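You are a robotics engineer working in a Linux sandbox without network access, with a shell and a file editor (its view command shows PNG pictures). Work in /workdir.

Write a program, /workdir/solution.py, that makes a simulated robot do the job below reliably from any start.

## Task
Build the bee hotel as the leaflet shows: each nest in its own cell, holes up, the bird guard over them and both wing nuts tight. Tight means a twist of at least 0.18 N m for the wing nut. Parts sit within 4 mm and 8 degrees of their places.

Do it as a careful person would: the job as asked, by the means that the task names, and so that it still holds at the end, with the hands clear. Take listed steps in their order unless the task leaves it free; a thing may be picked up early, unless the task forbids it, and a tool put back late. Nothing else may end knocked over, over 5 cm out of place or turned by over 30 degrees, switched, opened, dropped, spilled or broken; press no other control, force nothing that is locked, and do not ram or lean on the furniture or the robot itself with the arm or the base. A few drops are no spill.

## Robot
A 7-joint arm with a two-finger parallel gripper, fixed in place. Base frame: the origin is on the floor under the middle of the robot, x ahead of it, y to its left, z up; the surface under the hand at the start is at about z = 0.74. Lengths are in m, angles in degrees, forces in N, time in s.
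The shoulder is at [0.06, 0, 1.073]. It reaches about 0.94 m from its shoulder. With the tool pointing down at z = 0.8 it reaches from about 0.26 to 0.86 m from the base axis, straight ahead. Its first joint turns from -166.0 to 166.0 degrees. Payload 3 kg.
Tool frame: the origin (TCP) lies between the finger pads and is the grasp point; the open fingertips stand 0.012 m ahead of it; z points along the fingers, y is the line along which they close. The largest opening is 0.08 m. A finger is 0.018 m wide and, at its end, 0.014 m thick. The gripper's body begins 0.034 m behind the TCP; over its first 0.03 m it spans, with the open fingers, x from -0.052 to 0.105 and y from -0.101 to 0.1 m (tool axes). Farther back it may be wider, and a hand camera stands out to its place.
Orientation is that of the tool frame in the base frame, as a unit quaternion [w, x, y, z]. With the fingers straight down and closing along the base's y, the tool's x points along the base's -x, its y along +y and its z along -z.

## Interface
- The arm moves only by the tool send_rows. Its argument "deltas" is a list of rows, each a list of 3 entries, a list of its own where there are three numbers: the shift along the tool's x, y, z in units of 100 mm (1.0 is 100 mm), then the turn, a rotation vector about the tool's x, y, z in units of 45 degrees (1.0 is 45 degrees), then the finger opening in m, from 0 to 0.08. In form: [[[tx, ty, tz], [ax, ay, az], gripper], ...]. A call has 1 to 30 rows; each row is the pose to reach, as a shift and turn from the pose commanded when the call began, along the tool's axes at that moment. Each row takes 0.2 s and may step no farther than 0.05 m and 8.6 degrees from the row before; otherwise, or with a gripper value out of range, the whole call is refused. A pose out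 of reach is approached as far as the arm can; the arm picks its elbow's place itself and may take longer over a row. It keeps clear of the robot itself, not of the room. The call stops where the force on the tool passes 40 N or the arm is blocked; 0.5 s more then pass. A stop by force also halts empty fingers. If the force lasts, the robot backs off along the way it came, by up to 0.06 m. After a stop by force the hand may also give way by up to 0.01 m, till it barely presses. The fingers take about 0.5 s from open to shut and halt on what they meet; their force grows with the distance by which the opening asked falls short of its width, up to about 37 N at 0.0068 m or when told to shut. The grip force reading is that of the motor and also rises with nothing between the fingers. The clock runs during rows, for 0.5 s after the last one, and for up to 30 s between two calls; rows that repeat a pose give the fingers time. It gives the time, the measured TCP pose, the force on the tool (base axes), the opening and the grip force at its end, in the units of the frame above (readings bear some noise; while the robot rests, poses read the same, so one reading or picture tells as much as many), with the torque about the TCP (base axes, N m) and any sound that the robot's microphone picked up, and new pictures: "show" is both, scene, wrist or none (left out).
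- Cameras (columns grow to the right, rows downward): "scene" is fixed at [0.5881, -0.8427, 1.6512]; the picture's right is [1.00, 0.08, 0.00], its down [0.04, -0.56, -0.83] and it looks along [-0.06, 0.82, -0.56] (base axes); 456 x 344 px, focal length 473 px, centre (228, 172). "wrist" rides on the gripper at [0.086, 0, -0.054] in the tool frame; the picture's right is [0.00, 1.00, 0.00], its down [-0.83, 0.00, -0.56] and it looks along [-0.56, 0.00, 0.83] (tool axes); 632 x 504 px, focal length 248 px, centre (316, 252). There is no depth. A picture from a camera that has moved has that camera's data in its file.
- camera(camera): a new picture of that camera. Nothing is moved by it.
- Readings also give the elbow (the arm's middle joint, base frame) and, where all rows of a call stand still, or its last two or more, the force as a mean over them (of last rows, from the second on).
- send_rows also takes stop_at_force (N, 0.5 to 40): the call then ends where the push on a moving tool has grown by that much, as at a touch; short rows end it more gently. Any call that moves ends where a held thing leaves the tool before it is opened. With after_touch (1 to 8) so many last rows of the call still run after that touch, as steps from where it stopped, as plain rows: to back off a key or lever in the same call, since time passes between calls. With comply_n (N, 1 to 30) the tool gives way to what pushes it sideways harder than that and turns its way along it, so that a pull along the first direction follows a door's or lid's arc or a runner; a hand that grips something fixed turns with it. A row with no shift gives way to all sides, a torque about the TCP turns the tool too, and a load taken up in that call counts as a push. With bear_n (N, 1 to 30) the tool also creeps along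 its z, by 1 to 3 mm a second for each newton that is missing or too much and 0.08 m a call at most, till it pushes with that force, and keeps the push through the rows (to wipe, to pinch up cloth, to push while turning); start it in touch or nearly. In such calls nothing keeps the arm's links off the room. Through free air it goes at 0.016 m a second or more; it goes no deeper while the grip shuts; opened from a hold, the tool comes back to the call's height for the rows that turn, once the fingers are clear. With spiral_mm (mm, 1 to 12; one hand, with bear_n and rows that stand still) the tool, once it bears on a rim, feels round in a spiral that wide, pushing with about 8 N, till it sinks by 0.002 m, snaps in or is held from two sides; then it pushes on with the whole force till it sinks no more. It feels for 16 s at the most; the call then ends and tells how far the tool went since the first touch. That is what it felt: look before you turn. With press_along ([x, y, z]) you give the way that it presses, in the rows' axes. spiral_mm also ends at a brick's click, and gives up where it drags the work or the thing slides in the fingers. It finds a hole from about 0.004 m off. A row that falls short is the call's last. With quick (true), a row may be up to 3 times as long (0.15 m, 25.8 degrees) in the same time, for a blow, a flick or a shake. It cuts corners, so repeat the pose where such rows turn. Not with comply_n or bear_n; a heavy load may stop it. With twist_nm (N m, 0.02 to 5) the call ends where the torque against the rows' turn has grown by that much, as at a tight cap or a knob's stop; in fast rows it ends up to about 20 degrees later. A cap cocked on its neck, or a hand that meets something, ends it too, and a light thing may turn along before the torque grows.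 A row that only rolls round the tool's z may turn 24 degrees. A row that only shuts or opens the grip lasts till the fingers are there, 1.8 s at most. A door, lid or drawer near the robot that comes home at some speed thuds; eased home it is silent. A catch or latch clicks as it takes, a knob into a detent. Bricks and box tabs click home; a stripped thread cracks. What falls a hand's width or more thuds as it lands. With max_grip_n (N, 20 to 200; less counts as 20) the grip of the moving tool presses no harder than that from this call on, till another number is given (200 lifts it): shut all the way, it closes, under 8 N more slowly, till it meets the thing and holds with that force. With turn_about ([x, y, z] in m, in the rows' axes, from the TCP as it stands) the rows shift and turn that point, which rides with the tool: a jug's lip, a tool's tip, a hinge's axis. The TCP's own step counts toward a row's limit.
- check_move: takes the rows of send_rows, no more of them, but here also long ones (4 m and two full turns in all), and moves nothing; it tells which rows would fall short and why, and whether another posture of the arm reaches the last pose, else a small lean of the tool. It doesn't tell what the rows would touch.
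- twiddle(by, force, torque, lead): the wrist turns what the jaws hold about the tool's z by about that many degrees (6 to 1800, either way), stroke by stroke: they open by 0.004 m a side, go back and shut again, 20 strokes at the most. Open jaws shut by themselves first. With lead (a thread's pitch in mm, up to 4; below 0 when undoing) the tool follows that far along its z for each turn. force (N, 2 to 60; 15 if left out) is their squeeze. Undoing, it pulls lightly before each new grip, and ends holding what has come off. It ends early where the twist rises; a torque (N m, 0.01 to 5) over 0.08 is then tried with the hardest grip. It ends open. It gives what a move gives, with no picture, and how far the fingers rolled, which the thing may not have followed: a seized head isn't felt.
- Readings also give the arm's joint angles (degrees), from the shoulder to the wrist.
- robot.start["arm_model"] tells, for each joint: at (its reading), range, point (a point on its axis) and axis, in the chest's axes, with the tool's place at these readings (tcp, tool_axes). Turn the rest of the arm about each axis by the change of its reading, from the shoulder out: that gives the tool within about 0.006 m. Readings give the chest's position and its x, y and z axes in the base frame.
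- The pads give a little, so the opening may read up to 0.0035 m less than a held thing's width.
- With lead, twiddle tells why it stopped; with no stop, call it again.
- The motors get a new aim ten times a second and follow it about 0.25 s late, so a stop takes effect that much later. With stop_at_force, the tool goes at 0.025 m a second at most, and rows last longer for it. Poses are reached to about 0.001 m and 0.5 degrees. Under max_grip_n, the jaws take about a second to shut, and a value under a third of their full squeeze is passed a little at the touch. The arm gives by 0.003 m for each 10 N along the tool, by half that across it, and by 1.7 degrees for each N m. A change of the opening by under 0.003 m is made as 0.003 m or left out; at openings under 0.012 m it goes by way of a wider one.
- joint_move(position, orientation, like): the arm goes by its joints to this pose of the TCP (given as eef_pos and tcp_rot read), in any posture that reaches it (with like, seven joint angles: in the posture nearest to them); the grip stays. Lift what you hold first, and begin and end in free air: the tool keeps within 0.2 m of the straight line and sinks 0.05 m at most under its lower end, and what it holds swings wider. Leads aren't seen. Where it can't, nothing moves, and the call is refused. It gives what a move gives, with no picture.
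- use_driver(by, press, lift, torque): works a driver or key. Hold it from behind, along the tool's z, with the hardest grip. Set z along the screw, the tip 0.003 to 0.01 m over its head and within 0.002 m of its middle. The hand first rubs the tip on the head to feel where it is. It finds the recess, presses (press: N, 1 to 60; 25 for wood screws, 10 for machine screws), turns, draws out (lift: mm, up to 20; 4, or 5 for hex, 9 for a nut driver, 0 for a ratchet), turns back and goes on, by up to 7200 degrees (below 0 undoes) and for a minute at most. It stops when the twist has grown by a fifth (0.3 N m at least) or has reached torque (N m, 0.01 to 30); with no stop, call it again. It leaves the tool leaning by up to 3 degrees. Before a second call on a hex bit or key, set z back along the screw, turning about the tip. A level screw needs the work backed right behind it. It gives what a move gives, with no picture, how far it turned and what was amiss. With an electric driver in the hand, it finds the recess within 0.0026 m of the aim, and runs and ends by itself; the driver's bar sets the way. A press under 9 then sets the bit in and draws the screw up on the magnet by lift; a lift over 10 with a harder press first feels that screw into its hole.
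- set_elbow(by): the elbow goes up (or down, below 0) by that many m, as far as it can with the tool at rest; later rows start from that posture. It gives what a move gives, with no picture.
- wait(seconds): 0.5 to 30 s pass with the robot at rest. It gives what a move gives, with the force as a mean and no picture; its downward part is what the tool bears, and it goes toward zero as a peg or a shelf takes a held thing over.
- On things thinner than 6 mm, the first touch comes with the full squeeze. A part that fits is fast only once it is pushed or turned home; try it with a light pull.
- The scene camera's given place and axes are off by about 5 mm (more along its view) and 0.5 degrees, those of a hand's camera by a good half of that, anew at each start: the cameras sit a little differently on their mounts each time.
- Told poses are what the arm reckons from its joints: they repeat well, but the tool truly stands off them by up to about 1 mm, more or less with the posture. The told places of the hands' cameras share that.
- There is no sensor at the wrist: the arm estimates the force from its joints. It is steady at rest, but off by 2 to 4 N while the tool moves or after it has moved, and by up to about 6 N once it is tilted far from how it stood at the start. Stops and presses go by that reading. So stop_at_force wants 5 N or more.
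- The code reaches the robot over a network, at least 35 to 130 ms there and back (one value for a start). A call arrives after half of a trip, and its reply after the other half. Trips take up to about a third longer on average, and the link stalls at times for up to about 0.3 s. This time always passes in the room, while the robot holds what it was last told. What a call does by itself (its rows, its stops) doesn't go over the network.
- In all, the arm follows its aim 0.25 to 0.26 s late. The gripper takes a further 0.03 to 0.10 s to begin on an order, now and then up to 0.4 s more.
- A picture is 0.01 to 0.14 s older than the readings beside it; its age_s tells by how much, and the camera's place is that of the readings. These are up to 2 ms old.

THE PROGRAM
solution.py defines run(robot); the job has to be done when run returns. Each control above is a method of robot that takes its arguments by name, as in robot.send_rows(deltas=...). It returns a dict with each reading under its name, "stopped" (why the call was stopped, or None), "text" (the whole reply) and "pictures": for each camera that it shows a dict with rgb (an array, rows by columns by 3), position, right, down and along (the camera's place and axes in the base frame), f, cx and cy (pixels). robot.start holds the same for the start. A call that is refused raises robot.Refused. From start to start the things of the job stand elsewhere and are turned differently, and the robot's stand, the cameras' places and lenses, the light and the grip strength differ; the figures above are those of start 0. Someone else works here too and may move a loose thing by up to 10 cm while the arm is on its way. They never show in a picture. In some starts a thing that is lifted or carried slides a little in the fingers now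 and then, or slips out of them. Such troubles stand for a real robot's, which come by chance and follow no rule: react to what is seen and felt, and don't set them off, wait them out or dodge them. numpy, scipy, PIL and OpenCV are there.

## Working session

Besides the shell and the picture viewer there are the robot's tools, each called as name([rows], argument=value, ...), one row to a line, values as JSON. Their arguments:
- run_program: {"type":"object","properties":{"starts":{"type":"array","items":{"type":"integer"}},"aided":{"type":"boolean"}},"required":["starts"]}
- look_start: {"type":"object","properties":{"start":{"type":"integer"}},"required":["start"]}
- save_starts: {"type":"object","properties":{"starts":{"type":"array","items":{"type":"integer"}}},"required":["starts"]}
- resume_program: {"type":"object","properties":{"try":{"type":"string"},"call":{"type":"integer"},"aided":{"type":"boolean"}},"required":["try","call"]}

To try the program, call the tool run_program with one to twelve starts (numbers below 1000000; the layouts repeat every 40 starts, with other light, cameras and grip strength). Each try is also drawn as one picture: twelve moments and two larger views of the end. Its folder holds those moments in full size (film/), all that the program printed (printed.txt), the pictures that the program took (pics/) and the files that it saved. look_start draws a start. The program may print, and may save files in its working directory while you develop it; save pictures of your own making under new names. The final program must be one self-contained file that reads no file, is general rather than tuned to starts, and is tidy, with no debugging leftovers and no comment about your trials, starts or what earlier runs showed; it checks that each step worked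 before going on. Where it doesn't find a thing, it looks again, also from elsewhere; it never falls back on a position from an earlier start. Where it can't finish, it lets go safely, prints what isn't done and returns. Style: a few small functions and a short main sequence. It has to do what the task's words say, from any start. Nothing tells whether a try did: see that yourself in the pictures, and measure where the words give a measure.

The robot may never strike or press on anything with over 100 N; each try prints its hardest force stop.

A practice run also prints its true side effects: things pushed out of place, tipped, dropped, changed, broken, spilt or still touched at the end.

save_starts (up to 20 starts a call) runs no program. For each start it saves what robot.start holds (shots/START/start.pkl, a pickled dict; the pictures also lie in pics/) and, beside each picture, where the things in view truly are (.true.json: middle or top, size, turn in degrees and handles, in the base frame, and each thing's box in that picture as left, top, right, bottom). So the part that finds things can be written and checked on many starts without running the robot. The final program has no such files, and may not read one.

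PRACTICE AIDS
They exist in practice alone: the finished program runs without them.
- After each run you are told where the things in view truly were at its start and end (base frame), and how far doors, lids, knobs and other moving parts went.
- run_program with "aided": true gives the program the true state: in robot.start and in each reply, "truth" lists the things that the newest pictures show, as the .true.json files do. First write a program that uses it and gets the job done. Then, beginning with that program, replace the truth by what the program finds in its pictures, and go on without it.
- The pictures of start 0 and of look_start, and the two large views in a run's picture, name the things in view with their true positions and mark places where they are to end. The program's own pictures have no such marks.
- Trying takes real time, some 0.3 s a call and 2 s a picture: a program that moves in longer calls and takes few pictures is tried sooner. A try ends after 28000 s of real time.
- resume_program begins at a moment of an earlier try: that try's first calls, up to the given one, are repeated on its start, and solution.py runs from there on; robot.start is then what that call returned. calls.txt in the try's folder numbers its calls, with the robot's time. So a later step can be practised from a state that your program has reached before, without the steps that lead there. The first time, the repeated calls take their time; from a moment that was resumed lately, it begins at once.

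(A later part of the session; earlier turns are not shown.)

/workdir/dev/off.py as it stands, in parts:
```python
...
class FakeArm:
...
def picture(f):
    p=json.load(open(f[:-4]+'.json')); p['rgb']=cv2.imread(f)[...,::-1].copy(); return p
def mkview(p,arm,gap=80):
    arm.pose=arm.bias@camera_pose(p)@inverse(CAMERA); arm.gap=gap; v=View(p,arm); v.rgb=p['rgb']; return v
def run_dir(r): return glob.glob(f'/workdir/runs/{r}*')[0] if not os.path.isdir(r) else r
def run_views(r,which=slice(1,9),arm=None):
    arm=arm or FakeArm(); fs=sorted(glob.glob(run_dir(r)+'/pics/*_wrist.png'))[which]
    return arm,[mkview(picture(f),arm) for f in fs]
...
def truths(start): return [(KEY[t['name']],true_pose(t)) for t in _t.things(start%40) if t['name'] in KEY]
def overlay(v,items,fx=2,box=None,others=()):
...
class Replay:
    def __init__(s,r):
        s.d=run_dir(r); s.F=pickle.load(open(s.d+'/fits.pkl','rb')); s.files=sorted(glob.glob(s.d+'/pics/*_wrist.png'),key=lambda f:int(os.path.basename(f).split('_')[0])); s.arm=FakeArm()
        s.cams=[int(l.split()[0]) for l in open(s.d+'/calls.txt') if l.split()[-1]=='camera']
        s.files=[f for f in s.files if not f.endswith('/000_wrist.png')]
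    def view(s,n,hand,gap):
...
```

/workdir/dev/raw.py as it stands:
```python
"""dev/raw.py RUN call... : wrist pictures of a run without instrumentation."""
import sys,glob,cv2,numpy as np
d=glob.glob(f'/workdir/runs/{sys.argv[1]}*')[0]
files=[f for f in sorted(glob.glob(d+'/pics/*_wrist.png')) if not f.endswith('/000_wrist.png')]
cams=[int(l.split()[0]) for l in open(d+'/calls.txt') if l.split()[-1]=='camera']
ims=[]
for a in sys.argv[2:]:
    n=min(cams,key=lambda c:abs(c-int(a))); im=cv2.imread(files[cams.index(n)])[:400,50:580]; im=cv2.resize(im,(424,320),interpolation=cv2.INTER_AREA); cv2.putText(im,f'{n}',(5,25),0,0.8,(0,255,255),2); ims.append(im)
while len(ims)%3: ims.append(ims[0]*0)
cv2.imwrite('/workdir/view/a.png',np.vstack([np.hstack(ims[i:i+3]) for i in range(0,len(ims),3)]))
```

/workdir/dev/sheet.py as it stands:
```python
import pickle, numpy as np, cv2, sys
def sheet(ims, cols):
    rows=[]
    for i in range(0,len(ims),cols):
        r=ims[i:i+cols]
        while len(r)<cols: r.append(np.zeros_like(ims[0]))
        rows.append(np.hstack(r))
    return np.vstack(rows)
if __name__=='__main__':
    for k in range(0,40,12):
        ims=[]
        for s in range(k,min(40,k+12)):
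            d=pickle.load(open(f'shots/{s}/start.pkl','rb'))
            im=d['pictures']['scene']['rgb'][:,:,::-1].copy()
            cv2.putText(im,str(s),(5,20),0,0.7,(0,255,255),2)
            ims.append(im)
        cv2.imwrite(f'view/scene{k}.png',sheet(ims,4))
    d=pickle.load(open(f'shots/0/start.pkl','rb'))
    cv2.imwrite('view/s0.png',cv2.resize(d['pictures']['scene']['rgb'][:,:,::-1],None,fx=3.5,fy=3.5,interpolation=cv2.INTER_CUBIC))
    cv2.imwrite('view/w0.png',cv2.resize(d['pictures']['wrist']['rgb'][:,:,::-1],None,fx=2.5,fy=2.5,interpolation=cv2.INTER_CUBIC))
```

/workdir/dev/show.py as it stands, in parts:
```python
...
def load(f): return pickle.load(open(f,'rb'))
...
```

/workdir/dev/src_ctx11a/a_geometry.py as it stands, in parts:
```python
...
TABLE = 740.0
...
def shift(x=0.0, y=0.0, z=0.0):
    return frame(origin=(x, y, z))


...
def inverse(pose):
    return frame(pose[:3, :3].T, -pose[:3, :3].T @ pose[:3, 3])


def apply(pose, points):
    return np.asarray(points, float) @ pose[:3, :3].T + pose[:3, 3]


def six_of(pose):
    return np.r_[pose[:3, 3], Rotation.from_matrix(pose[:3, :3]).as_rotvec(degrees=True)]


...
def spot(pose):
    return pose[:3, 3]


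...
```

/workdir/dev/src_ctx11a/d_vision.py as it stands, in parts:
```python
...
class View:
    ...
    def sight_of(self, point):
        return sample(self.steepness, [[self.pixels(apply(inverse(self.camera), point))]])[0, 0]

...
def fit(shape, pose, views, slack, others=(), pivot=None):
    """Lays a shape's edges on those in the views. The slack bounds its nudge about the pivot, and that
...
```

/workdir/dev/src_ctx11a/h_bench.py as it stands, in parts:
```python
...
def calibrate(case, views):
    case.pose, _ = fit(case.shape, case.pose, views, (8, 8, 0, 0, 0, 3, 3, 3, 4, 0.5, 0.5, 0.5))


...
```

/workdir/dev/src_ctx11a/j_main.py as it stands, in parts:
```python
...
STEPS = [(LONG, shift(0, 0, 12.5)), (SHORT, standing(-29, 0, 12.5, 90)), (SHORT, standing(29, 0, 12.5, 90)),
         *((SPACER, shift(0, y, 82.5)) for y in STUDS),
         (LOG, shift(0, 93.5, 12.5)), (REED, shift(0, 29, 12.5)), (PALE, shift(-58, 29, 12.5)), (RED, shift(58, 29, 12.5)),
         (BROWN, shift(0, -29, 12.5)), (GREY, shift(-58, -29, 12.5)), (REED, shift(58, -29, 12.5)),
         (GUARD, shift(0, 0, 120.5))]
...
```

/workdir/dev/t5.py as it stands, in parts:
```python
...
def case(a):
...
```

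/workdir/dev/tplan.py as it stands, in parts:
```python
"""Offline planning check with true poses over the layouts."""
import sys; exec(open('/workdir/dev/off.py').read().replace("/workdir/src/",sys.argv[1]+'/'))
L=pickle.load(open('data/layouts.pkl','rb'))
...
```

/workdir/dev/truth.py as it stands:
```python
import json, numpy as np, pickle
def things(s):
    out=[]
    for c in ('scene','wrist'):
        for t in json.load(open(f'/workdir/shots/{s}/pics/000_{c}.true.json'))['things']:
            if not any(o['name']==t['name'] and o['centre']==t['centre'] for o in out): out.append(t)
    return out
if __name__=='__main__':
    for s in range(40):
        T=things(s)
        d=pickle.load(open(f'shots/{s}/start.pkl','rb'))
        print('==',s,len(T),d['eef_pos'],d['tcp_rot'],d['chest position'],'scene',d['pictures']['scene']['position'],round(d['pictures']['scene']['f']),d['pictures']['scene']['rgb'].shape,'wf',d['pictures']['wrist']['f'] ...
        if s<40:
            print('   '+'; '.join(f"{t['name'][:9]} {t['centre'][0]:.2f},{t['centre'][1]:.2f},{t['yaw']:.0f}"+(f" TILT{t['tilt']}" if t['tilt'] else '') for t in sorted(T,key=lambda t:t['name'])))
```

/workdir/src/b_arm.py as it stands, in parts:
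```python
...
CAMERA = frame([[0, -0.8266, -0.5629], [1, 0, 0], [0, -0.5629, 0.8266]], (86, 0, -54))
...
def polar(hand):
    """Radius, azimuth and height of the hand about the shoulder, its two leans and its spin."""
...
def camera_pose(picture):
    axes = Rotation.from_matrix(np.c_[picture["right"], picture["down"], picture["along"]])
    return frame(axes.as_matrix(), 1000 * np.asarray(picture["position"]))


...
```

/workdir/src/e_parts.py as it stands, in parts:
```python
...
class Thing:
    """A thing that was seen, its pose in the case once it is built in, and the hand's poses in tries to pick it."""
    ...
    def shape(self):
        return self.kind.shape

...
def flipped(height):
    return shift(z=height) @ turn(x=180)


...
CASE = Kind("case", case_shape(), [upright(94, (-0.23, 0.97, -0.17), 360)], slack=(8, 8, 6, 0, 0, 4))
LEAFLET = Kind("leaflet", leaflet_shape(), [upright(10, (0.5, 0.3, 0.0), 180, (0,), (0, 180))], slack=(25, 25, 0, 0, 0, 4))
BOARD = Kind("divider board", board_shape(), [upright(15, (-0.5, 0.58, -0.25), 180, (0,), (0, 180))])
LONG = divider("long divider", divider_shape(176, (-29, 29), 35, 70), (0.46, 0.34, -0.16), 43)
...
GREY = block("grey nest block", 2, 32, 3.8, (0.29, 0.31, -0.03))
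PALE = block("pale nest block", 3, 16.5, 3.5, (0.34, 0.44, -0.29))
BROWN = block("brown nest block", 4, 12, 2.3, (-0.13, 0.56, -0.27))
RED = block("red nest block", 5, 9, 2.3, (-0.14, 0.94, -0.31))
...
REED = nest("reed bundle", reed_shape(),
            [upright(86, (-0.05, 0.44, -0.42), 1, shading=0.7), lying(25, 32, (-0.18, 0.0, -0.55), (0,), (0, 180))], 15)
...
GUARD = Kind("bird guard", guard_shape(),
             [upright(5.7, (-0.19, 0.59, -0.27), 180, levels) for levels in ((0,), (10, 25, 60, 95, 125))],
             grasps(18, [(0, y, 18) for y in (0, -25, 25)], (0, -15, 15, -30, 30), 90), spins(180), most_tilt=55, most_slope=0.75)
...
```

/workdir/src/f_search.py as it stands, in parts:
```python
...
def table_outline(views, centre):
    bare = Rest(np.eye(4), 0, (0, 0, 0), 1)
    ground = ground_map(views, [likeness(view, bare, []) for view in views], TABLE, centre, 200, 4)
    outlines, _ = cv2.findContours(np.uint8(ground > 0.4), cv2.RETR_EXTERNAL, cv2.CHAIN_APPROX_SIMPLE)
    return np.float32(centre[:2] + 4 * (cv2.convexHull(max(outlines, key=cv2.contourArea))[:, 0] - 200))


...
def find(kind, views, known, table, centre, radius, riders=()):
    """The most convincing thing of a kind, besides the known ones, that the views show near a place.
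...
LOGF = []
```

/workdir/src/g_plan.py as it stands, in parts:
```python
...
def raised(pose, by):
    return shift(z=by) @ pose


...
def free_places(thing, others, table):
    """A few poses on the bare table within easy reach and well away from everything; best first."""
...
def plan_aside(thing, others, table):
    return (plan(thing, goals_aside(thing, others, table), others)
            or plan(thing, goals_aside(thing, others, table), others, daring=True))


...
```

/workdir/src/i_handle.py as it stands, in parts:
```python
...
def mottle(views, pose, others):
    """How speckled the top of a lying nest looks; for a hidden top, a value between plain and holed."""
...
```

View /workdir/view/b.png

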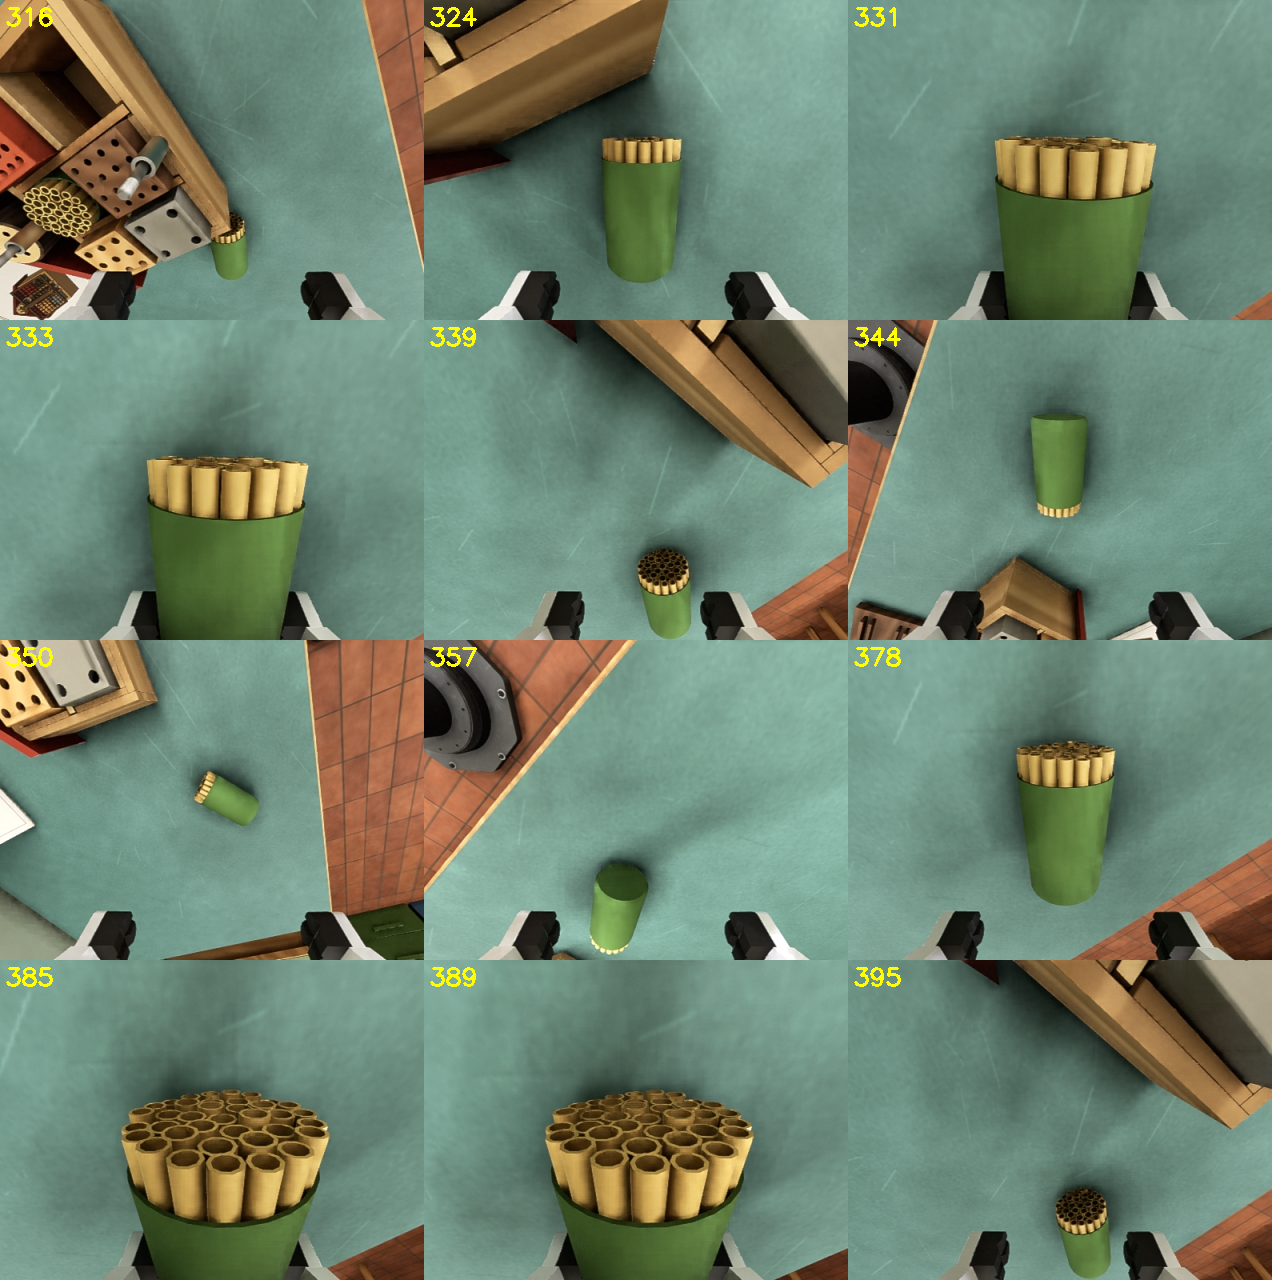

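View /workdir/view/a.png

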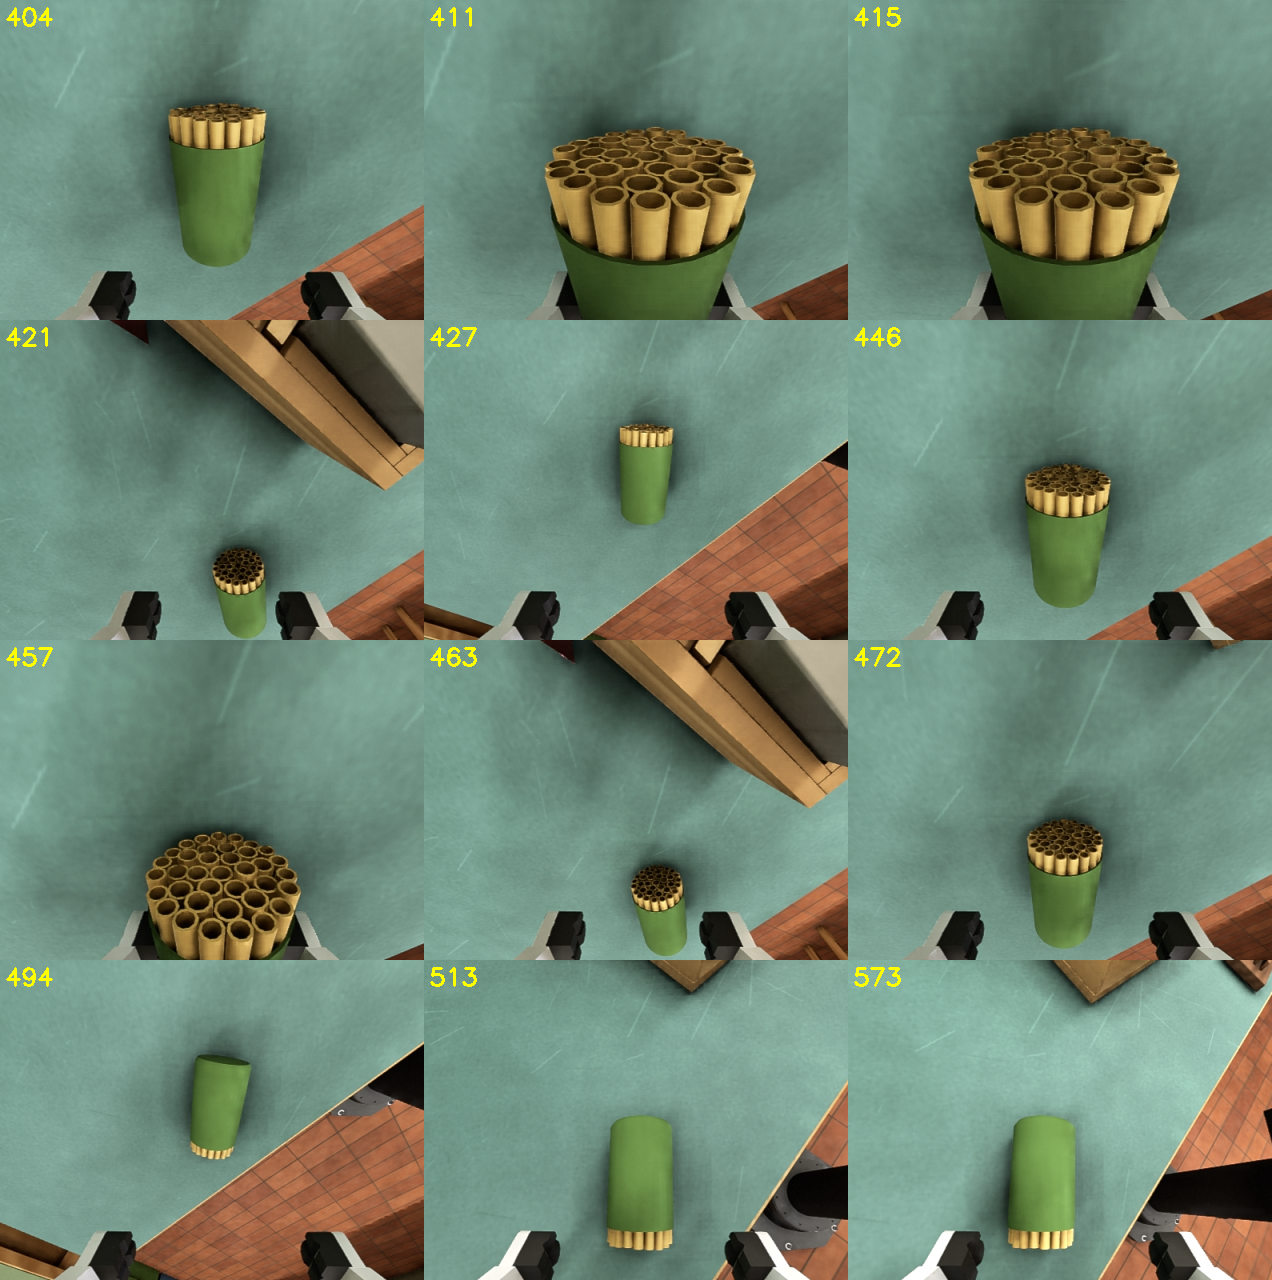

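```bash
cd /workdir && cat > dev/cleanrun.py <<'E'
"""Offline helpers for runs without instrumentation: redo the survey's calibration from the pictures."""
exec(open('/workdir/dev/off.py').read())
class Clean:
    def __init__(s,r):
        s.d=run_dir(r); s.start=int(s.d.split('start')[1])
        s.files=[f for f in sorted(glob.glob(s.d+'/pics/*_wrist.png'),key=lambda f:int(os.path.basename(f).split('_')[0])) if not f.endswith('/000_wrist.png')]
        s.cams=[int(l.split()[0]) for l in open(s.d+'/calls.txt') if l.split()[-1]=='camera']
        s.arm=FakeArm(); sc=camera_pose(json.load(open(s.d+'/pics/000_scene.json')))
        s.middle=spot(sc)+sc[:3,2]*(TABLE-sc[2,3])/sc[2,2]
        V=s.views(s.cams[:8]); s.table=table_outline(V,s.middle)
        s.things=[]
        for kind in (CASE,LEAFLET,BOARD,GUARD):
            t=find(kind,V,s.things,s.table,s.middle,650); s.things.append(t)
            if kind is CASE: calibrate(t,V); calibrate(t,s.views(s.cams[8:12])); t.pose[2,3]=TABLE
        s.case=s.things[0]
    def views(s,calls,gap=80): return [mkview(picture(s.files[s.cams.index(n)]),s.arm,gap) for n in calls]
    def built(s,n):
        s.things+= [Thing(k,s.case.pose@seat,seat) for k,seat in STEPS[:n]]
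E
cat > /tmp/a.py <<'E'
exec(open('/workdir/dev/cleanrun.py').read())
C=Clean('055_start93'); C.built(11); known=C.things
print('free',[polar(p)[:2].round(0) for p in free_places(Thing(REED,shift(200,650,760)),known,C.table)])
for n in C.cams:
    if n>=305: print(n,polar(C.views([n])[0].hand).round(0),end=' | ')
print()
for calls,holes in (([312,314,316],[316,319]),([348,350,352,354][1:],[357]),([363,365,367,369][1:],[372]),([395,398,401],[395,398]),([421,424,427],[421,424]),([498,500,502],[505,508]),([519,521][:0]+[518,520,522],[525,528])):
    V=C.views([c for c in calls if c in C.cams]); t=find(REED,V,known,C.table,np.array([150,650,765.]),250)
    if not t: print(calls,None); continue
    H=C.views([c for c in holes if c in C.cams])
    ends=[t.pose,t.pose@flipped(90)]
    print(calls,t.middle,polar(shift(*t.middle))[:2],'axis',t.pose[:3,2],'mottle',[round(float(mottle(H,e,known)),3) for e in ends],'share',[round(fit(REED.shape,e,H+V,(3,3,0,0,0,3),known)[1],2) for e in ends])
    for e in ends:
        r=plan_aside(Thing(REED,e),known,C.table)
        print('    ->',r and (polar(e@r[0][0]).round(0),spot(r[0][1]).round(0),'goal',polar(r[1])[:2].round(0),r[1][:3,2]))
E
python /tmp/a.py
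```

```text
free [array([670.,  84.]), array([670.,  92.]), array([580.,  84.]), array([670.,   8.])]
310 [ 730.   80. 1006.    0.    0.  -62.] | 312 [ 718.   77. 1007.   -0.    0.   31.] | 314 [ 760.   76. 1007.    0.   -0.  122.] | 316 [586.  68. 913.  -0.   0.  30.] | 319 [768.  80. 849.   0.   0. 180.] | 321 [697.  75. 909.   0.   0.  30.] | 324 [708.  76. 825.  -8.  13.  31.] | 331 [670.  86. 785. -15.   0.  88.] | 333 [669.  86. 772. -14.   0.  89.] | 339 [682.  76. 848.  -0.  -0.  88.] | 342 [681.  92. 849.  -0.  -0. -88.] | 344 [669.  83. 910.   0.   0. -89.] | 348 [ 654.   85. 1006.   -0.    0.  -63.] | 350 [ 643.   81. 1007.    0.   -0.   32.] | 352 [ 686.   81. 1007.   -0.   -0.  122.] | 354 [675.  76. 847.   0.   0.  88.] | 357 [679.  92. 849.  -0.  -0. -88.] | 359 [665.  83. 910.   0.   0. -89.] | 363 [ 650.   85. 1006.   -0.   -0.  -62.] | 365 [ 638.   81. 1007.   -0.    0.   32.] | 367 [ 681.   81. 1007.    0.    0.  122.] | 369 [675.  76. 848.  -0.  -0.  88.] | 372 [678.  92. 850.   0.  -0. -88.] | 375 [665.  85. 909.  -0.  -0.  89.] | 378 [666.  86. 823.   0.   0.  86.] | 385 [669.  86. 785.  -0.  -0.  88.] | 387 [670.  86. 772.  -0.  -0.  87.] | 389 [669.  86. 772.  -0.   0.  87.] | 395 [681.  76. 848.  -0.  -0.  88.] | 398 [683.  92. 849.   0.  -0. -88.] | 401 [669.  85. 911.  -0.  -0.  89.] | 404 [669.  86. 823.  -0.   0.  87.] | 411 [670.  86. 785.  -0.   0.  88.] | 413 [670.  86. 771.  -0.   0.  87.] | 415 [669.  86. 772.  -1.  -0.  87.] | 421 [680.  76. 847.   0.  -0.  88.] | 424 [682.  92. 850.   0.  -0. -88.] | 427 [669.  85. 910.  -0.   0.  89.] | 431 [ 654.   87. 1006.    0.   -0.  -62.] | 433 [ 643.   84. 1006.    0.    0.   31.] | 435 [ 686.   83. 1007.   -0.   -0.  122.] | 437 [674.  76. 848.  -0.   0.  87.] | 440 [677.  92. 850.   0.  -0.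 -87.] | 443 [664.  85. 910.   0.   0.  89.] | 446 [665.  84. 823.   0.   0.  90.] | 453 [669.  84. 785.  -0.  -0.  90.] | 455 [669.  84. 773.  -1.  -0.  90.] | 457 [669.  84. 772.  -2.   0.  90.] | 463 [681.  76. 849.   0.   0.  88.] | 466 [682.  92. 849.   0.  -0. -88.] | 469 [670.  85. 910.  -0.  -0.  89.] | 472 [669.  81. 823.  -0.   0.  93.] | 482 [ 654.   84. 1006.    0.   -0.  -62.] | 484 [ 643.   81. 1007.   -0.    0.   31.] | 486 [ 685.   80. 1006.    0.    0.  123.] | 489 [687.  98. 848.  -0.  -0. -88.] | 492 [656.  82. 848.   0.   0.  88.] | 494 [661.  91. 910.   0.  -0.  89.] | 498 [ 645.   94. 1006.   -0.   -0.  -62.] | 500 [ 634.   90. 1006.    0.    0.   31.] | 502 [ 678.   89. 1007.    0.   -0.  122.] | 505 [688.  98. 848.  -0.   0. -88.] | 508 [656.  82. 848.  -0.  -0.  88.] | 510 [660.  91. 910.  -0.   0.  89.] | 513 [665.  93. 827. -45.   8.  80.] | 518 [ 650.   96. 1006.    0.   -0.  -62.] | 520 [ 640.   92. 1007.   -0.    0.   31.] | 522 [ 682.   91. 1006.    0.    0.  122.] | 525 [687.  98. 848.   0.  -0. -88.] | 528 [656.  82. 849.  -0.  -0.  87.] | 530 [666.  91. 910.  -0.   0.  59.] | 533 [666.  94. 830. -47.  -4.  74.] | 538 [ 651.   96. 1006.   -0.    0.  -62.] | 540 [ 640.   92. 1006.   -0.    0.   31.] | 542 [ 682.   91. 1008.    0.   -0.  122.] | 545 [688.  98. 849.  -0.   0. -88.] | 548 [656.  82. 847.   0.   0.  88.] | 550 [666.  91. 910.  -0.  -0.  59.] | 553 [665.  93. 829. -47.  -4.  74.] | 558 [ 651.   96. 1006.   -0.    0.  -62.] | 560 [ 638.   92. 1006.    0.    0.   31.] | 562 [ 682.   91. 1007.   -0.   -0.  122.] | 565 [688.  98. 848.   0.   0. -88.] | 568 [656.  82. 848.  -0.  -0.  88.] | 570 [660.  91. 910.  -0.   0.  89.] | 573 [666.  93. 829. -43.  19.  87.] | 
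[312, 314, 316] [239.98 663.07 771.79] [687.07  74.81] axis [ 0.29 -0.96  0.  ] mottle [0.665, 0.111] share [np.float64(0.65), np.float64(0.49)]
    -> (array([708.,  76., 772.,  -8.,  13.,  31.]), array([ 0., -0., 20.]), 'goal', array([672.,  88.]), array([ 0.99, -0.1 ,  0.  ]))
    -> (array([708.,  76., 772.,  -8.,  13.,  31.]), array([-0.,  0., 70.]), 'goal', array([672.,  88.]), array([ 0.99, -0.1 ,  0.  ]))
[350, 352, 354] [128.03 661.03 771.81] [664.52  84.12] axis [ 0.99 -0.12 -0.03] mottle [0.17, 0.048] share [np.float64(0.7), np.float64(0.52)]
    -> (array([665.,  86., 773.,   2.,   3.,  87.]), array([ 0., -0., 20.]), 'goal', array([672.,  88.]), array([ 0.99, -0.1 ,  0.  ]))
    -> (array([666.,  88., 773., -43.,   6.,  87.]), array([ 0., -0., 85.]), 'goal', array([670.,  84.]), array([0., 0., 1.]))
[365, 367, 369] [127.8  661.27 771.66] [664.73  84.15] axis [ 0.99 -0.11 -0.03] mottle [0.17, 0.04] share [np.float64(0.69), np.float64(0.54)]
    -> (array([665.,  86., 772.,   2.,   5.,  87.]), array([-0., -0., 20.]), 'goal', array([672.,  88.]), array([ 0.99, -0.1 ,  0.  ]))
    -> (array([666.,  88., 773., -43.,   7.,  88.]), array([-0.,  0., 85.]), 'goal', array([670.,  84.]), array([0., 0., 1.]))
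[395, 398, 401] [131.11 664.74 771.83] [668.53  83.89] axis [ 0.99 -0.1  -0.02] mottle [0.647, 0.05] share [np.float64(0.74), np.float64(0.52)]
    -> (array([670.,  80., 772.,  46.,  13., -92.]), array([-1., -0., 85.]), 'goal', array([670.,  84.]), array([0., 0., 1.]))
    -> (array([670.,  87., 773., -44.,   1.,  86.]), array([-0.,  0., 85.]), 'goal', array([670.,  84.]), array([0., 0., 1.]))
[421, 424, 427] [130.09 660.59 771.64] [664.29  83.94] axis [ 0.99 -0.12 -0.02] mottle [0.654, 0.062] share [np.float64(0.74), np.float64(0.57)]
    -> (array([665.,  86., 772.,   1.,  -7.,  87.]), array([-0., -0., 20.]), 'goal', array([672.,  88.]), array([ 0.99, -0.1 ,  0.  ]))
    -> (array([666.,  87., 772., -44.,  -2.,  83.]), array([-0.,  0., 85.]), 'goal', array([670.,  84.]), array([0., 0., 1.]))
[498, 500, 502] [ 56.58 660.33 771.95] [660.34  90.3 ] axis [-0.99  0.12 -0.03] mottle [0.642, 0.08] share [np.float64(0.72), np.float64(0.55)]
    -> (array([667.,  94., 771., -45.,  14.,  82.]), array([ 0., -0., 85.]), 'goal', array([670.,  92.]), array([0., 0., 1.]))
    -> (array([656.,  87., 773.,  43.,  -9., -90.]), array([ 0., -0., 85.]), 'goal', array([670.,  92.]), array([0., 0., 1.]))
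[518, 520, 522] [ 74.22 660.26 765.  ] [660.41  88.77] axis [ 0.99 -0.12  0.  ] mottle [0.152, 0.717] share [np.float64(0.41), np.float64(0.35)]
    -> (array([658.,  85., 765.,  45.,  -2., -92.]), array([-0.,  0., 85.]), 'goal', array([670.,  88.]), array([0., 0., 1.]))
    -> (array([666.,  92., 765., -44.,   7.,  81.]), array([-0.,  0., 85.]), 'goal', array([670.,  88.]), array([0., 0., 1.]))
```

```bash
cd /workdir && python dev/raw.py 055_start99 312 314 316 325 327 329 && python - <<'E'
import json,glob
d='/workdir/runs/055_start99'
print(sorted(glob.glob(d+'/film/*'))[:14])
E
```

```text
['/workdir/runs/055_start99/film/00_0s.png', '/workdir/runs/055_start99/film/01_89s.png', '/workdir/runs/055_start99/film/02_147s.png', '/workdir/runs/055_start99/film/03_251s.png', '/workdir/runs/055_start99/film/04_398s.png', '/workdir/runs/055_start99/film/05_624s.png', '/workdir/runs/055_start99/film/06_904s.png', '/workdir/runs/055_start99/film/07_1121s.png', '/workdir/runs/055_start99/film/08_1380s.png', '/workdir/runs/055_start99/film/09_1788s.png', '/workdir/runs/055_start99/film/10_2201s.png', '/workdir/runs/055_start99/film/11_2661s.png']
```

View /workdir/view/a.png

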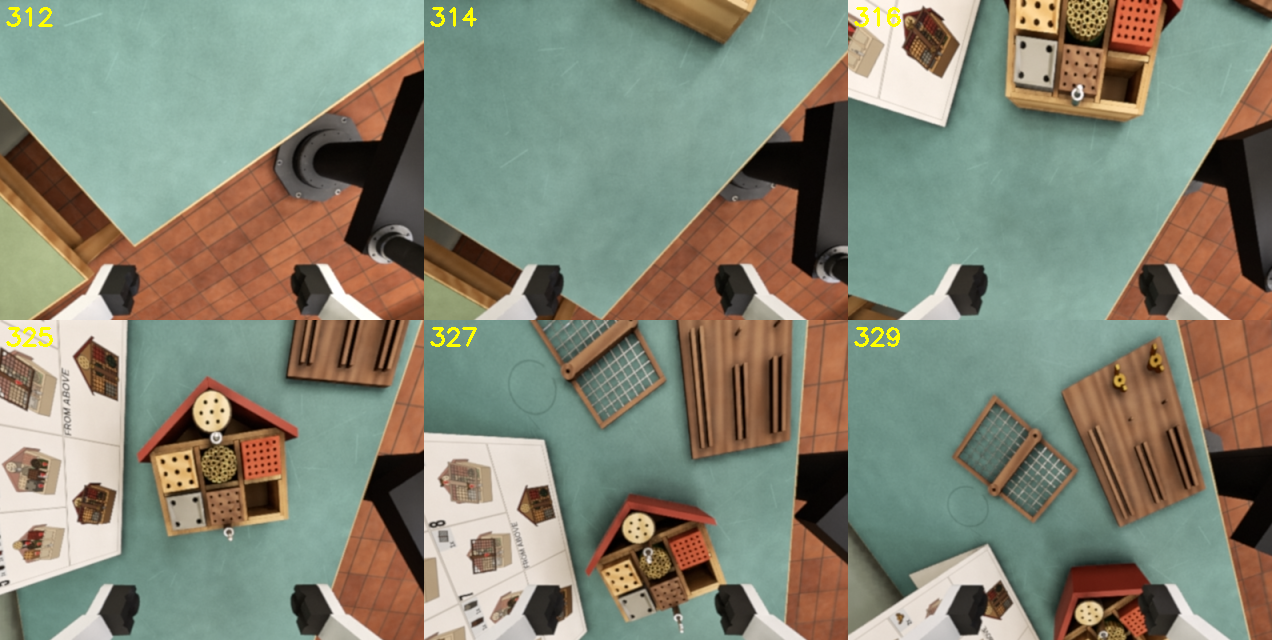

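```bash
cd /workdir && sed -i "s/sorted(glob.glob(d+'\/pics\/\*_wrist.png'))/sorted(glob.glob(d+'\/pics\/*_wrist.png'),key=lambda f:int(f.split('\/')[-1].split('_')[0]))/" dev/raw.py && python dev/raw.py 055_start99 312 314 316 325 327 329 && cp view/a.png view/b.png; cat > /tmp/a.py <<'E'
exec(open('/workdir/dev/cleanrun.py').read())
C=Clean('055_start93'); C.built(11); known=C.things
print(six_of(inverse(CAMERA)@C.arm.mount))
V=C.views([558,560,562,573]); t=find(REED,V[:3],known,C.table,np.array([150,650,765.]),250)
for r in LOGF[-60:]:
    if r[0].startswith('reed') and r[4]>0.35: print(r[1],apply(r[2],REED.shape.middle),r[2][:3,2],round(r[3],2),round(r[4],2))
hi=t.pose if t.pose[0,2]<0 else t.pose@flipped(90)
hi,s=fit(REED.shape,hi,V[:3],(4,4,6,0,0,3),known); print(apply(hi,REED.shape.middle),s)
lo,s=fit(REED.shape,raised(hi,765-apply(hi,REED.shape.middle)[2]),V[:3],(4,4,0,0,0,3),known); print(apply(lo,REED.shape.middle),s)
print([round(fit(REED.shape,p,V[3:],(4,4,0,0,0,3),known)[1],2) for p in (hi,lo)])
ims=[np.hstack([overlay(v,[(REED.shape,p)],3,(106,130)) if k<3 else overlay(v,[(REED.shape,p)],1.5,(212,260)) for k,v in enumerate(V)]) for p in (hi,lo)]
cv2.imwrite('/workdir/view/a.png',np.vstack(ims))
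E
python /tmp/a.py
```

```text
[-3.09  3.42  1.33  0.14  0.02 -0.21]
True [335.2 478.3 785. ] [-0. -0.  1.] 0.18 0.37
False [ 74.19 660.43 765.  ] [ 0.99 -0.12  0.  ] 0.59 0.51
False [ 59.15 662.05 765.  ] [-0.99  0.11 -0.  ] 0.59 0.54
False [ 86.99 658.95 765.  ] [ 0.99 -0.11 -0.  ] 0.34 0.35
False [ 44.97 663.93 765.  ] [-0.99  0.12 -0.  ] 0.23 0.4
None [ 57.51 660.02 773.02] [-0.99  0.12 -0.07] 0.5 0.6
None [ 57.4  660.06 772.9 ] [-0.99  0.12 -0.07] 0.5 0.62
None [ 57.18 660.09 772.68] [-0.99  0.12 -0.06] 0.5 0.62
None [ 57.55 660.03 772.93] [-0.99  0.13 -0.07] 0.5 0.61
None [ 57.57 660.03 772.92] [-0.99  0.13 -0.07] 0.5 0.6
None [ 57.37 660.05 772.88] [-0.99  0.12 -0.07] 0.5 0.61
None [ 57.37 660.06 772.9 ] [-0.99  0.12 -0.07] 0.5 0.62
None [ 57.51 660.04 772.91] [-0.99  0.13 -0.07] 0.5 0.59
None [ 57.11 660.1  772.6 ] [-0.99  0.12 -0.05] 0.5 0.63
None [ 57.11 660.09 772.66] [-0.99  0.12 -0.05] 0.5 0.63
None [ 57.19 660.11 772.64] [-0.99  0.12 -0.06] 0.5 0.62
None [ 57.49 660.05 772.93] [-0.99  0.13 -0.07] 0.5 0.61
None [ 57.35 660.07 772.86] [-0.99  0.12 -0.07] 0.5 0.62
None [ 57.53 660.04 772.9 ] [-0.99  0.13 -0.07] 0.5 0.61
None [ 57.19 660.1  772.73] [-0.99  0.12 -0.06] 0.5 0.61
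None [ 57.32 660.07 772.79] [-0.99  0.12 -0.06] 0.5 0.62
None [ 57.27 660.09 772.8 ] [-0.99  0.13 -0.06] 0.5 0.61
None [ 57.51 660.02 773.  ] [-0.99  0.12 -0.07] 0.5 0.6
None [ 63.39 659.4  773.09] [ 0.99 -0.11 -0.03] 0.5 0.5
None [ 62.98 659.29 773.98] [ 0.99 -0.11 -0.05] 0.5 0.51
None [ 63.36 659.4  773.18] [ 0.99 -0.11 -0.03] 0.5 0.51
None [ 63.36 659.39 773.2 ] [ 0.99 -0.11 -0.03] 0.5 0.53
None [ 63.32 659.39 773.27] [ 0.99 -0.11 -0.03] 0.5 0.53
None [ 62.95 659.25 774.07] [ 0.99 -0.11 -0.05] 0.5 0.5
None [ 63.52 659.42 772.86] [ 0.99 -0.12 -0.02] 0.5 0.52
None [ 63.53 659.43 772.94] [ 0.99 -0.12 -0.02] 0.5 0.55
None [ 63.22 659.33 773.52] [ 0.99 -0.11 -0.04] 0.5 0.53
None [ 62.92 659.26 774.16] [ 0.99 -0.11 -0.05] 0.5 0.52
None [ 62.98 659.3  773.86] [ 0.99 -0.11 -0.04] 0.5 0.53
None [ 63.16 659.35 773.57] [ 0.99 -0.11 -0.04] 0.5 0.53
None [ 63.97 659.39 772.55] [ 0.99 -0.12 -0.  ] 0.5 0.56
None [ 63.28 659.38 773.34] [ 0.99 -0.11 -0.03] 0.5 0.54
None [ 62.78 659.2  774.42] [ 0.99 -0.11 -0.05] 0.5 0.51
None [ 63.17 659.35 773.51] [ 0.99 -0.11 -0.03] 0.5 0.5
None [ 62.27 659.35 773.34] [ 0.99 -0.13  0.09] 0.5 0.49
None [ 64.   659.36 772.51] [ 0.99 -0.12  0.  ] 0.5 0.59
[ 56.67 660.2  772.65] 0.6013215859030837
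[ 59.24 662.04 765.  ] 0.5562913907284768
[np.float64(0.34), np.float64(0.45)]
```

View /workdir/view/a.png

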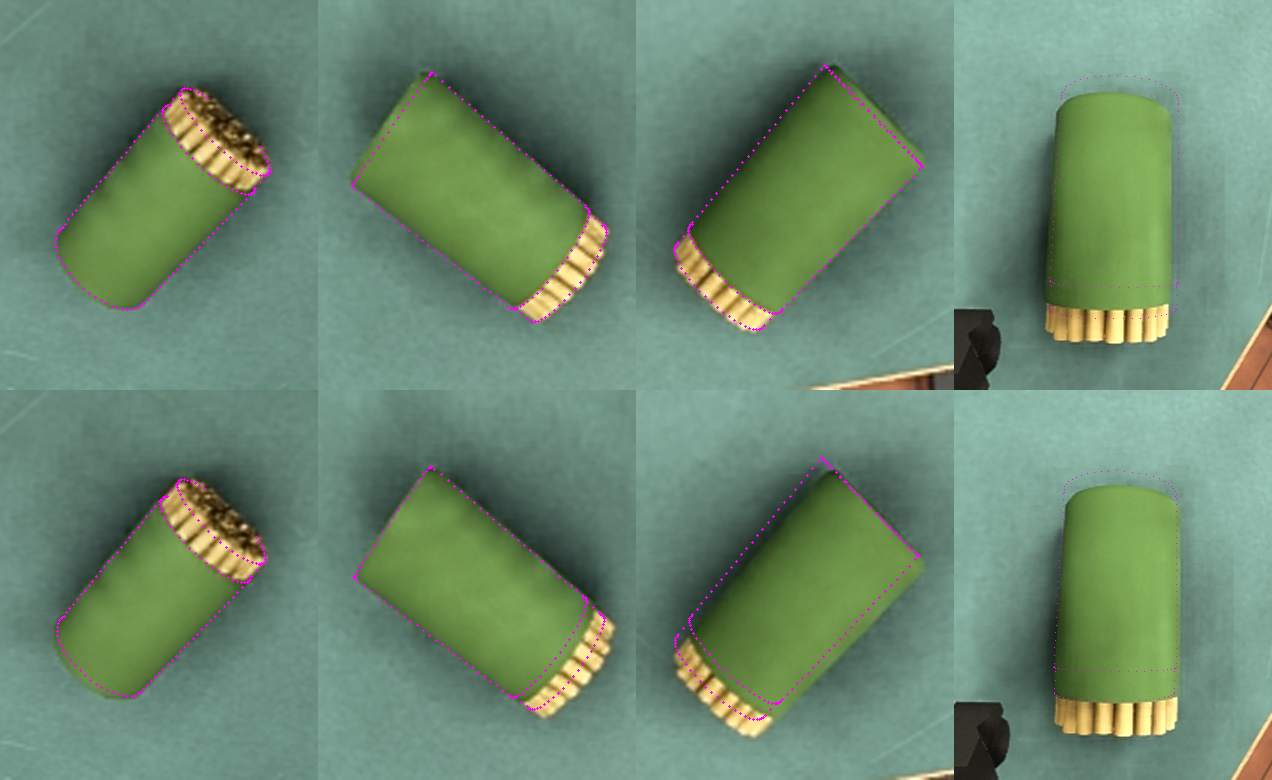

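View /workdir/view/b.png

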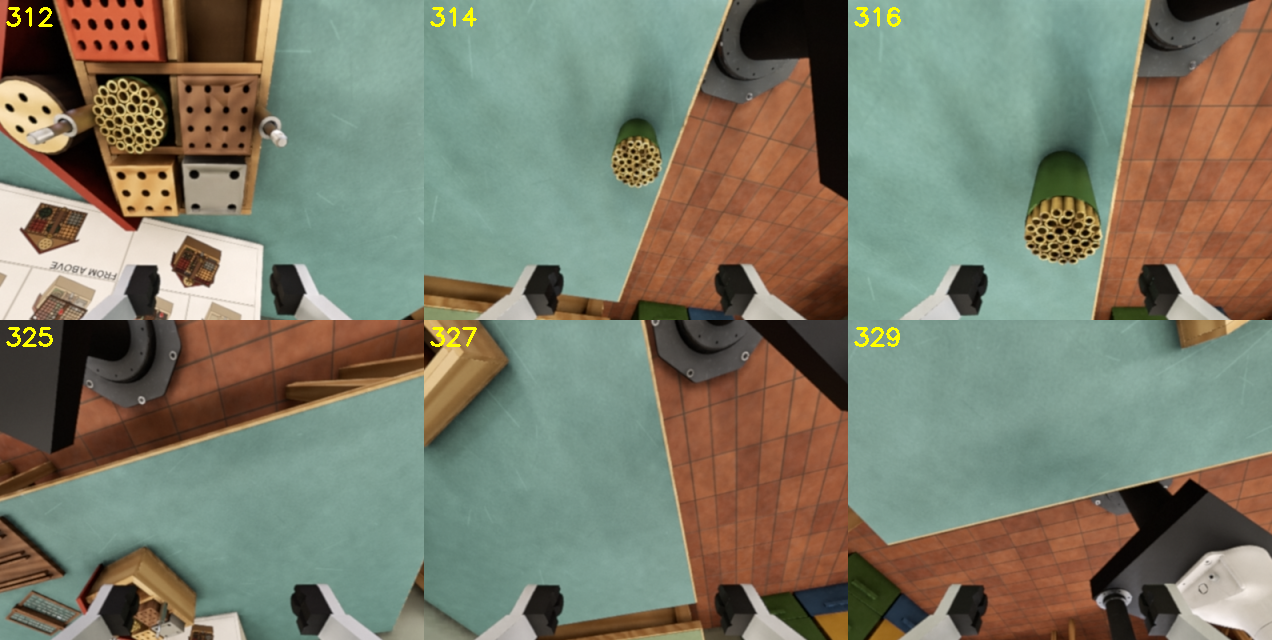

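```bash
cd /workdir && cat > /tmp/a.py <<'E'
exec(open('/workdir/dev/cleanrun.py').read())
def joint(items,V,arm):
    # mount from many things at free level poses
    for it in range(3):
        for t in items:
            near=sorted(V,key=lambda v:-v.sight_of(t.middle))[:6]
            t.pose,sh=fit(t.shape,t.pose,near,(3,3,0,0,0,1.5),[o for o in items if o is not t])
    return items
for r in sys.argv[1:]:
    C=Clean(r); m=six_of(inverse(CAMERA)@C.arm.mount); V=C.views(C.cams[:12])
    T=[Thing(K[k],p) for k,p in truths(C.start)]
    case=next(t for t in T if t.kind is CASE)
    sh=[round(float(fit(CASE.shape,C.case.pose,V[k:k+1],(0,0,0,0,0,0))[1]),2) for k in range(8,12)]
    err=[]
    for t in T:
        if t.kind in (GREY,PALE,BROWN,RED,LONG,GUARD):
            near=sorted(V,key=lambda v:-v.sight_of(t.middle))[:2]
            p,s=fit(t.shape,t.pose,near,(6,6,0,0,0,2),[o for o in T if o is not t]); err.append(((spot(p)-spot(t.pose))@near[0].hand[:3,:3])[:2])
    print(r,'mount',m,'case err',spot(C.case.pose)-spot(case.pose),sh,'part err (tool)',np.median(err,0),[polar(v.hand)[5].round() for v in V[8:]],flush=True)
E
python /tmp/a.py 055_start93 055_start133 055_start173 055_start99 055_start95 055_start96 055_start97 055_start98 2>&1 | sed 's/np.float64//g'
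```

```text
055_start93 mount [-3.09  3.42  1.33  0.14  0.02 -0.21] case err [ 0.39 -1.18  0.5 ] [0.44, 0.29, 0.39, 0.32] part err (tool) [-2.39 -3.23] [(151.0), (62.0), (-31.0), (-92.0)]
Traceback (most recent call last):
  File "/tmp/a.py", line 10, in <module>
    C=Clean(r); m=six_of(inverse(CAMERA)@C.arm.mount); V=C.views(C.cams[:12])
  File "<string>", line 14, in __init__
  File "/workdir/src/h_bench.py", line 144, in calibrate
    case.pose, _ = fit(case.shape, case.pose, views, (8, 8, 0, 0, 0, 3, 3, 3, 4, 0.5, 0.5, 0.5))
                       ^^^^^^^^^^
AttributeError: 'NoneType' object has no attribute 'shape'
```

```bash
cd /workdir && python - <<'E'
s=open('/workdir/dev/cleanrun.py').read()
s=s.replace("if kind is CASE: calibrate(t,V); calibrate(t,s.views(s.cams[8:12])); t.pose[2,3]=TABLE","if kind is CASE: t.pose[2,3]=TABLE; calibrate(t,V); s.first=s.arm.mount; calibrate(t,s.views(s.cams[8:12]))")
open('/workdir/dev/cleanrun.py','w').write(s)
s=open('/tmp/a.py').read()
s=s.replace("    C=Clean(r); m=","    try: C=Clean(r)\n    except TypeError: print(r,'no case'); continue\n    m=")
open('/tmp/a.py','w').write(s)
E
python /tmp/a.py 055_start93 055_start133 055_start173 055_start99 055_start95 055_start96 055_start97 055_start98 2>&1 | sed 's/np.float64//g'; head -40 runs/055_start133/calls.txt | awk '{printf "%s:%s:%s ", $1,$2,substr($4,1,4)}'; echo; head -40 runs/055_start93/calls.txt | awk '{printf "%s:%s:%s ", $1,$2,substr($4,1,4)}'
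```

```text
055_start93 mount [-3.25 -1.55  8.81  0.16  0.07 -0.27] case err [ 0.41 -1.2   0.5 ] [0.97, 0.92, 0.94, 0.97] part err (tool) [0.31 1.36] [(151.0), (62.0), (-31.0), (-92.0)]
Traceback (most recent call last):
  File "/tmp/a.py", line 10, in <module>
    try: C=Clean(r)
           ~~~~~^^^
  File "<string>", line 14, in __init__
AttributeError: 'NoneType' object has no attribute 'pose'
1:4.2:send 2:4.3:came 3:6.1:send 4:6.2:came 5:8.0:send 6:8.1:came 7:9.9:send 8:10.0:came 9:11.8:send 10:11.9:came 11:13.7:send 12:13.9:came 13:15.7:send 14:15.8:came 15:17.6:send 16:17.7:came 17:25.4:send 18:25.5:came 19:28.9:send 20:29.0:came 21:32.4:send 22:32.5:came 23:35.1:send 24:35.2:came 25:70.2:send 26:70.3:came 27:73.4:send 28:73.5:came 29:74.8:send 30:76.8:send 31:78.0:send 32:79.4:send 33:83.0:send 34:83.1:came 35:84.6:send 36:84.7:came 37:86.0:send 38:89.6:send 39:90.8:send 40:92.2:send 
1:5.0:send 2:7.0:send 3:7.2:came 4:9.0:send 5:9.1:came 6:10.9:send 7:11.1:came 8:12.9:send 9:13.0:came 10:14.8:send 11:15.0:came 12:16.8:send 13:17.1:came 14:18.9:send 15:19.0:came 16:20.9:send 17:21.0:came 18:29.6:send 19:29.6:came 20:33.2:send 21:33.3:came 22:36.8:send 23:36.9:came 24:39.5:send 25:39.7:came 26:72.0:send 27:72.1:came 28:75.2:send 29:75.3:came 30:76.6:send 31:78.7:send 32:79.9:send 33:81.3:send 34:85.0:send 35:85.1:came 36:86.6:send 37:86.7:came 38:88.0:send 39:88.2:came 40:89.4:send 
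```

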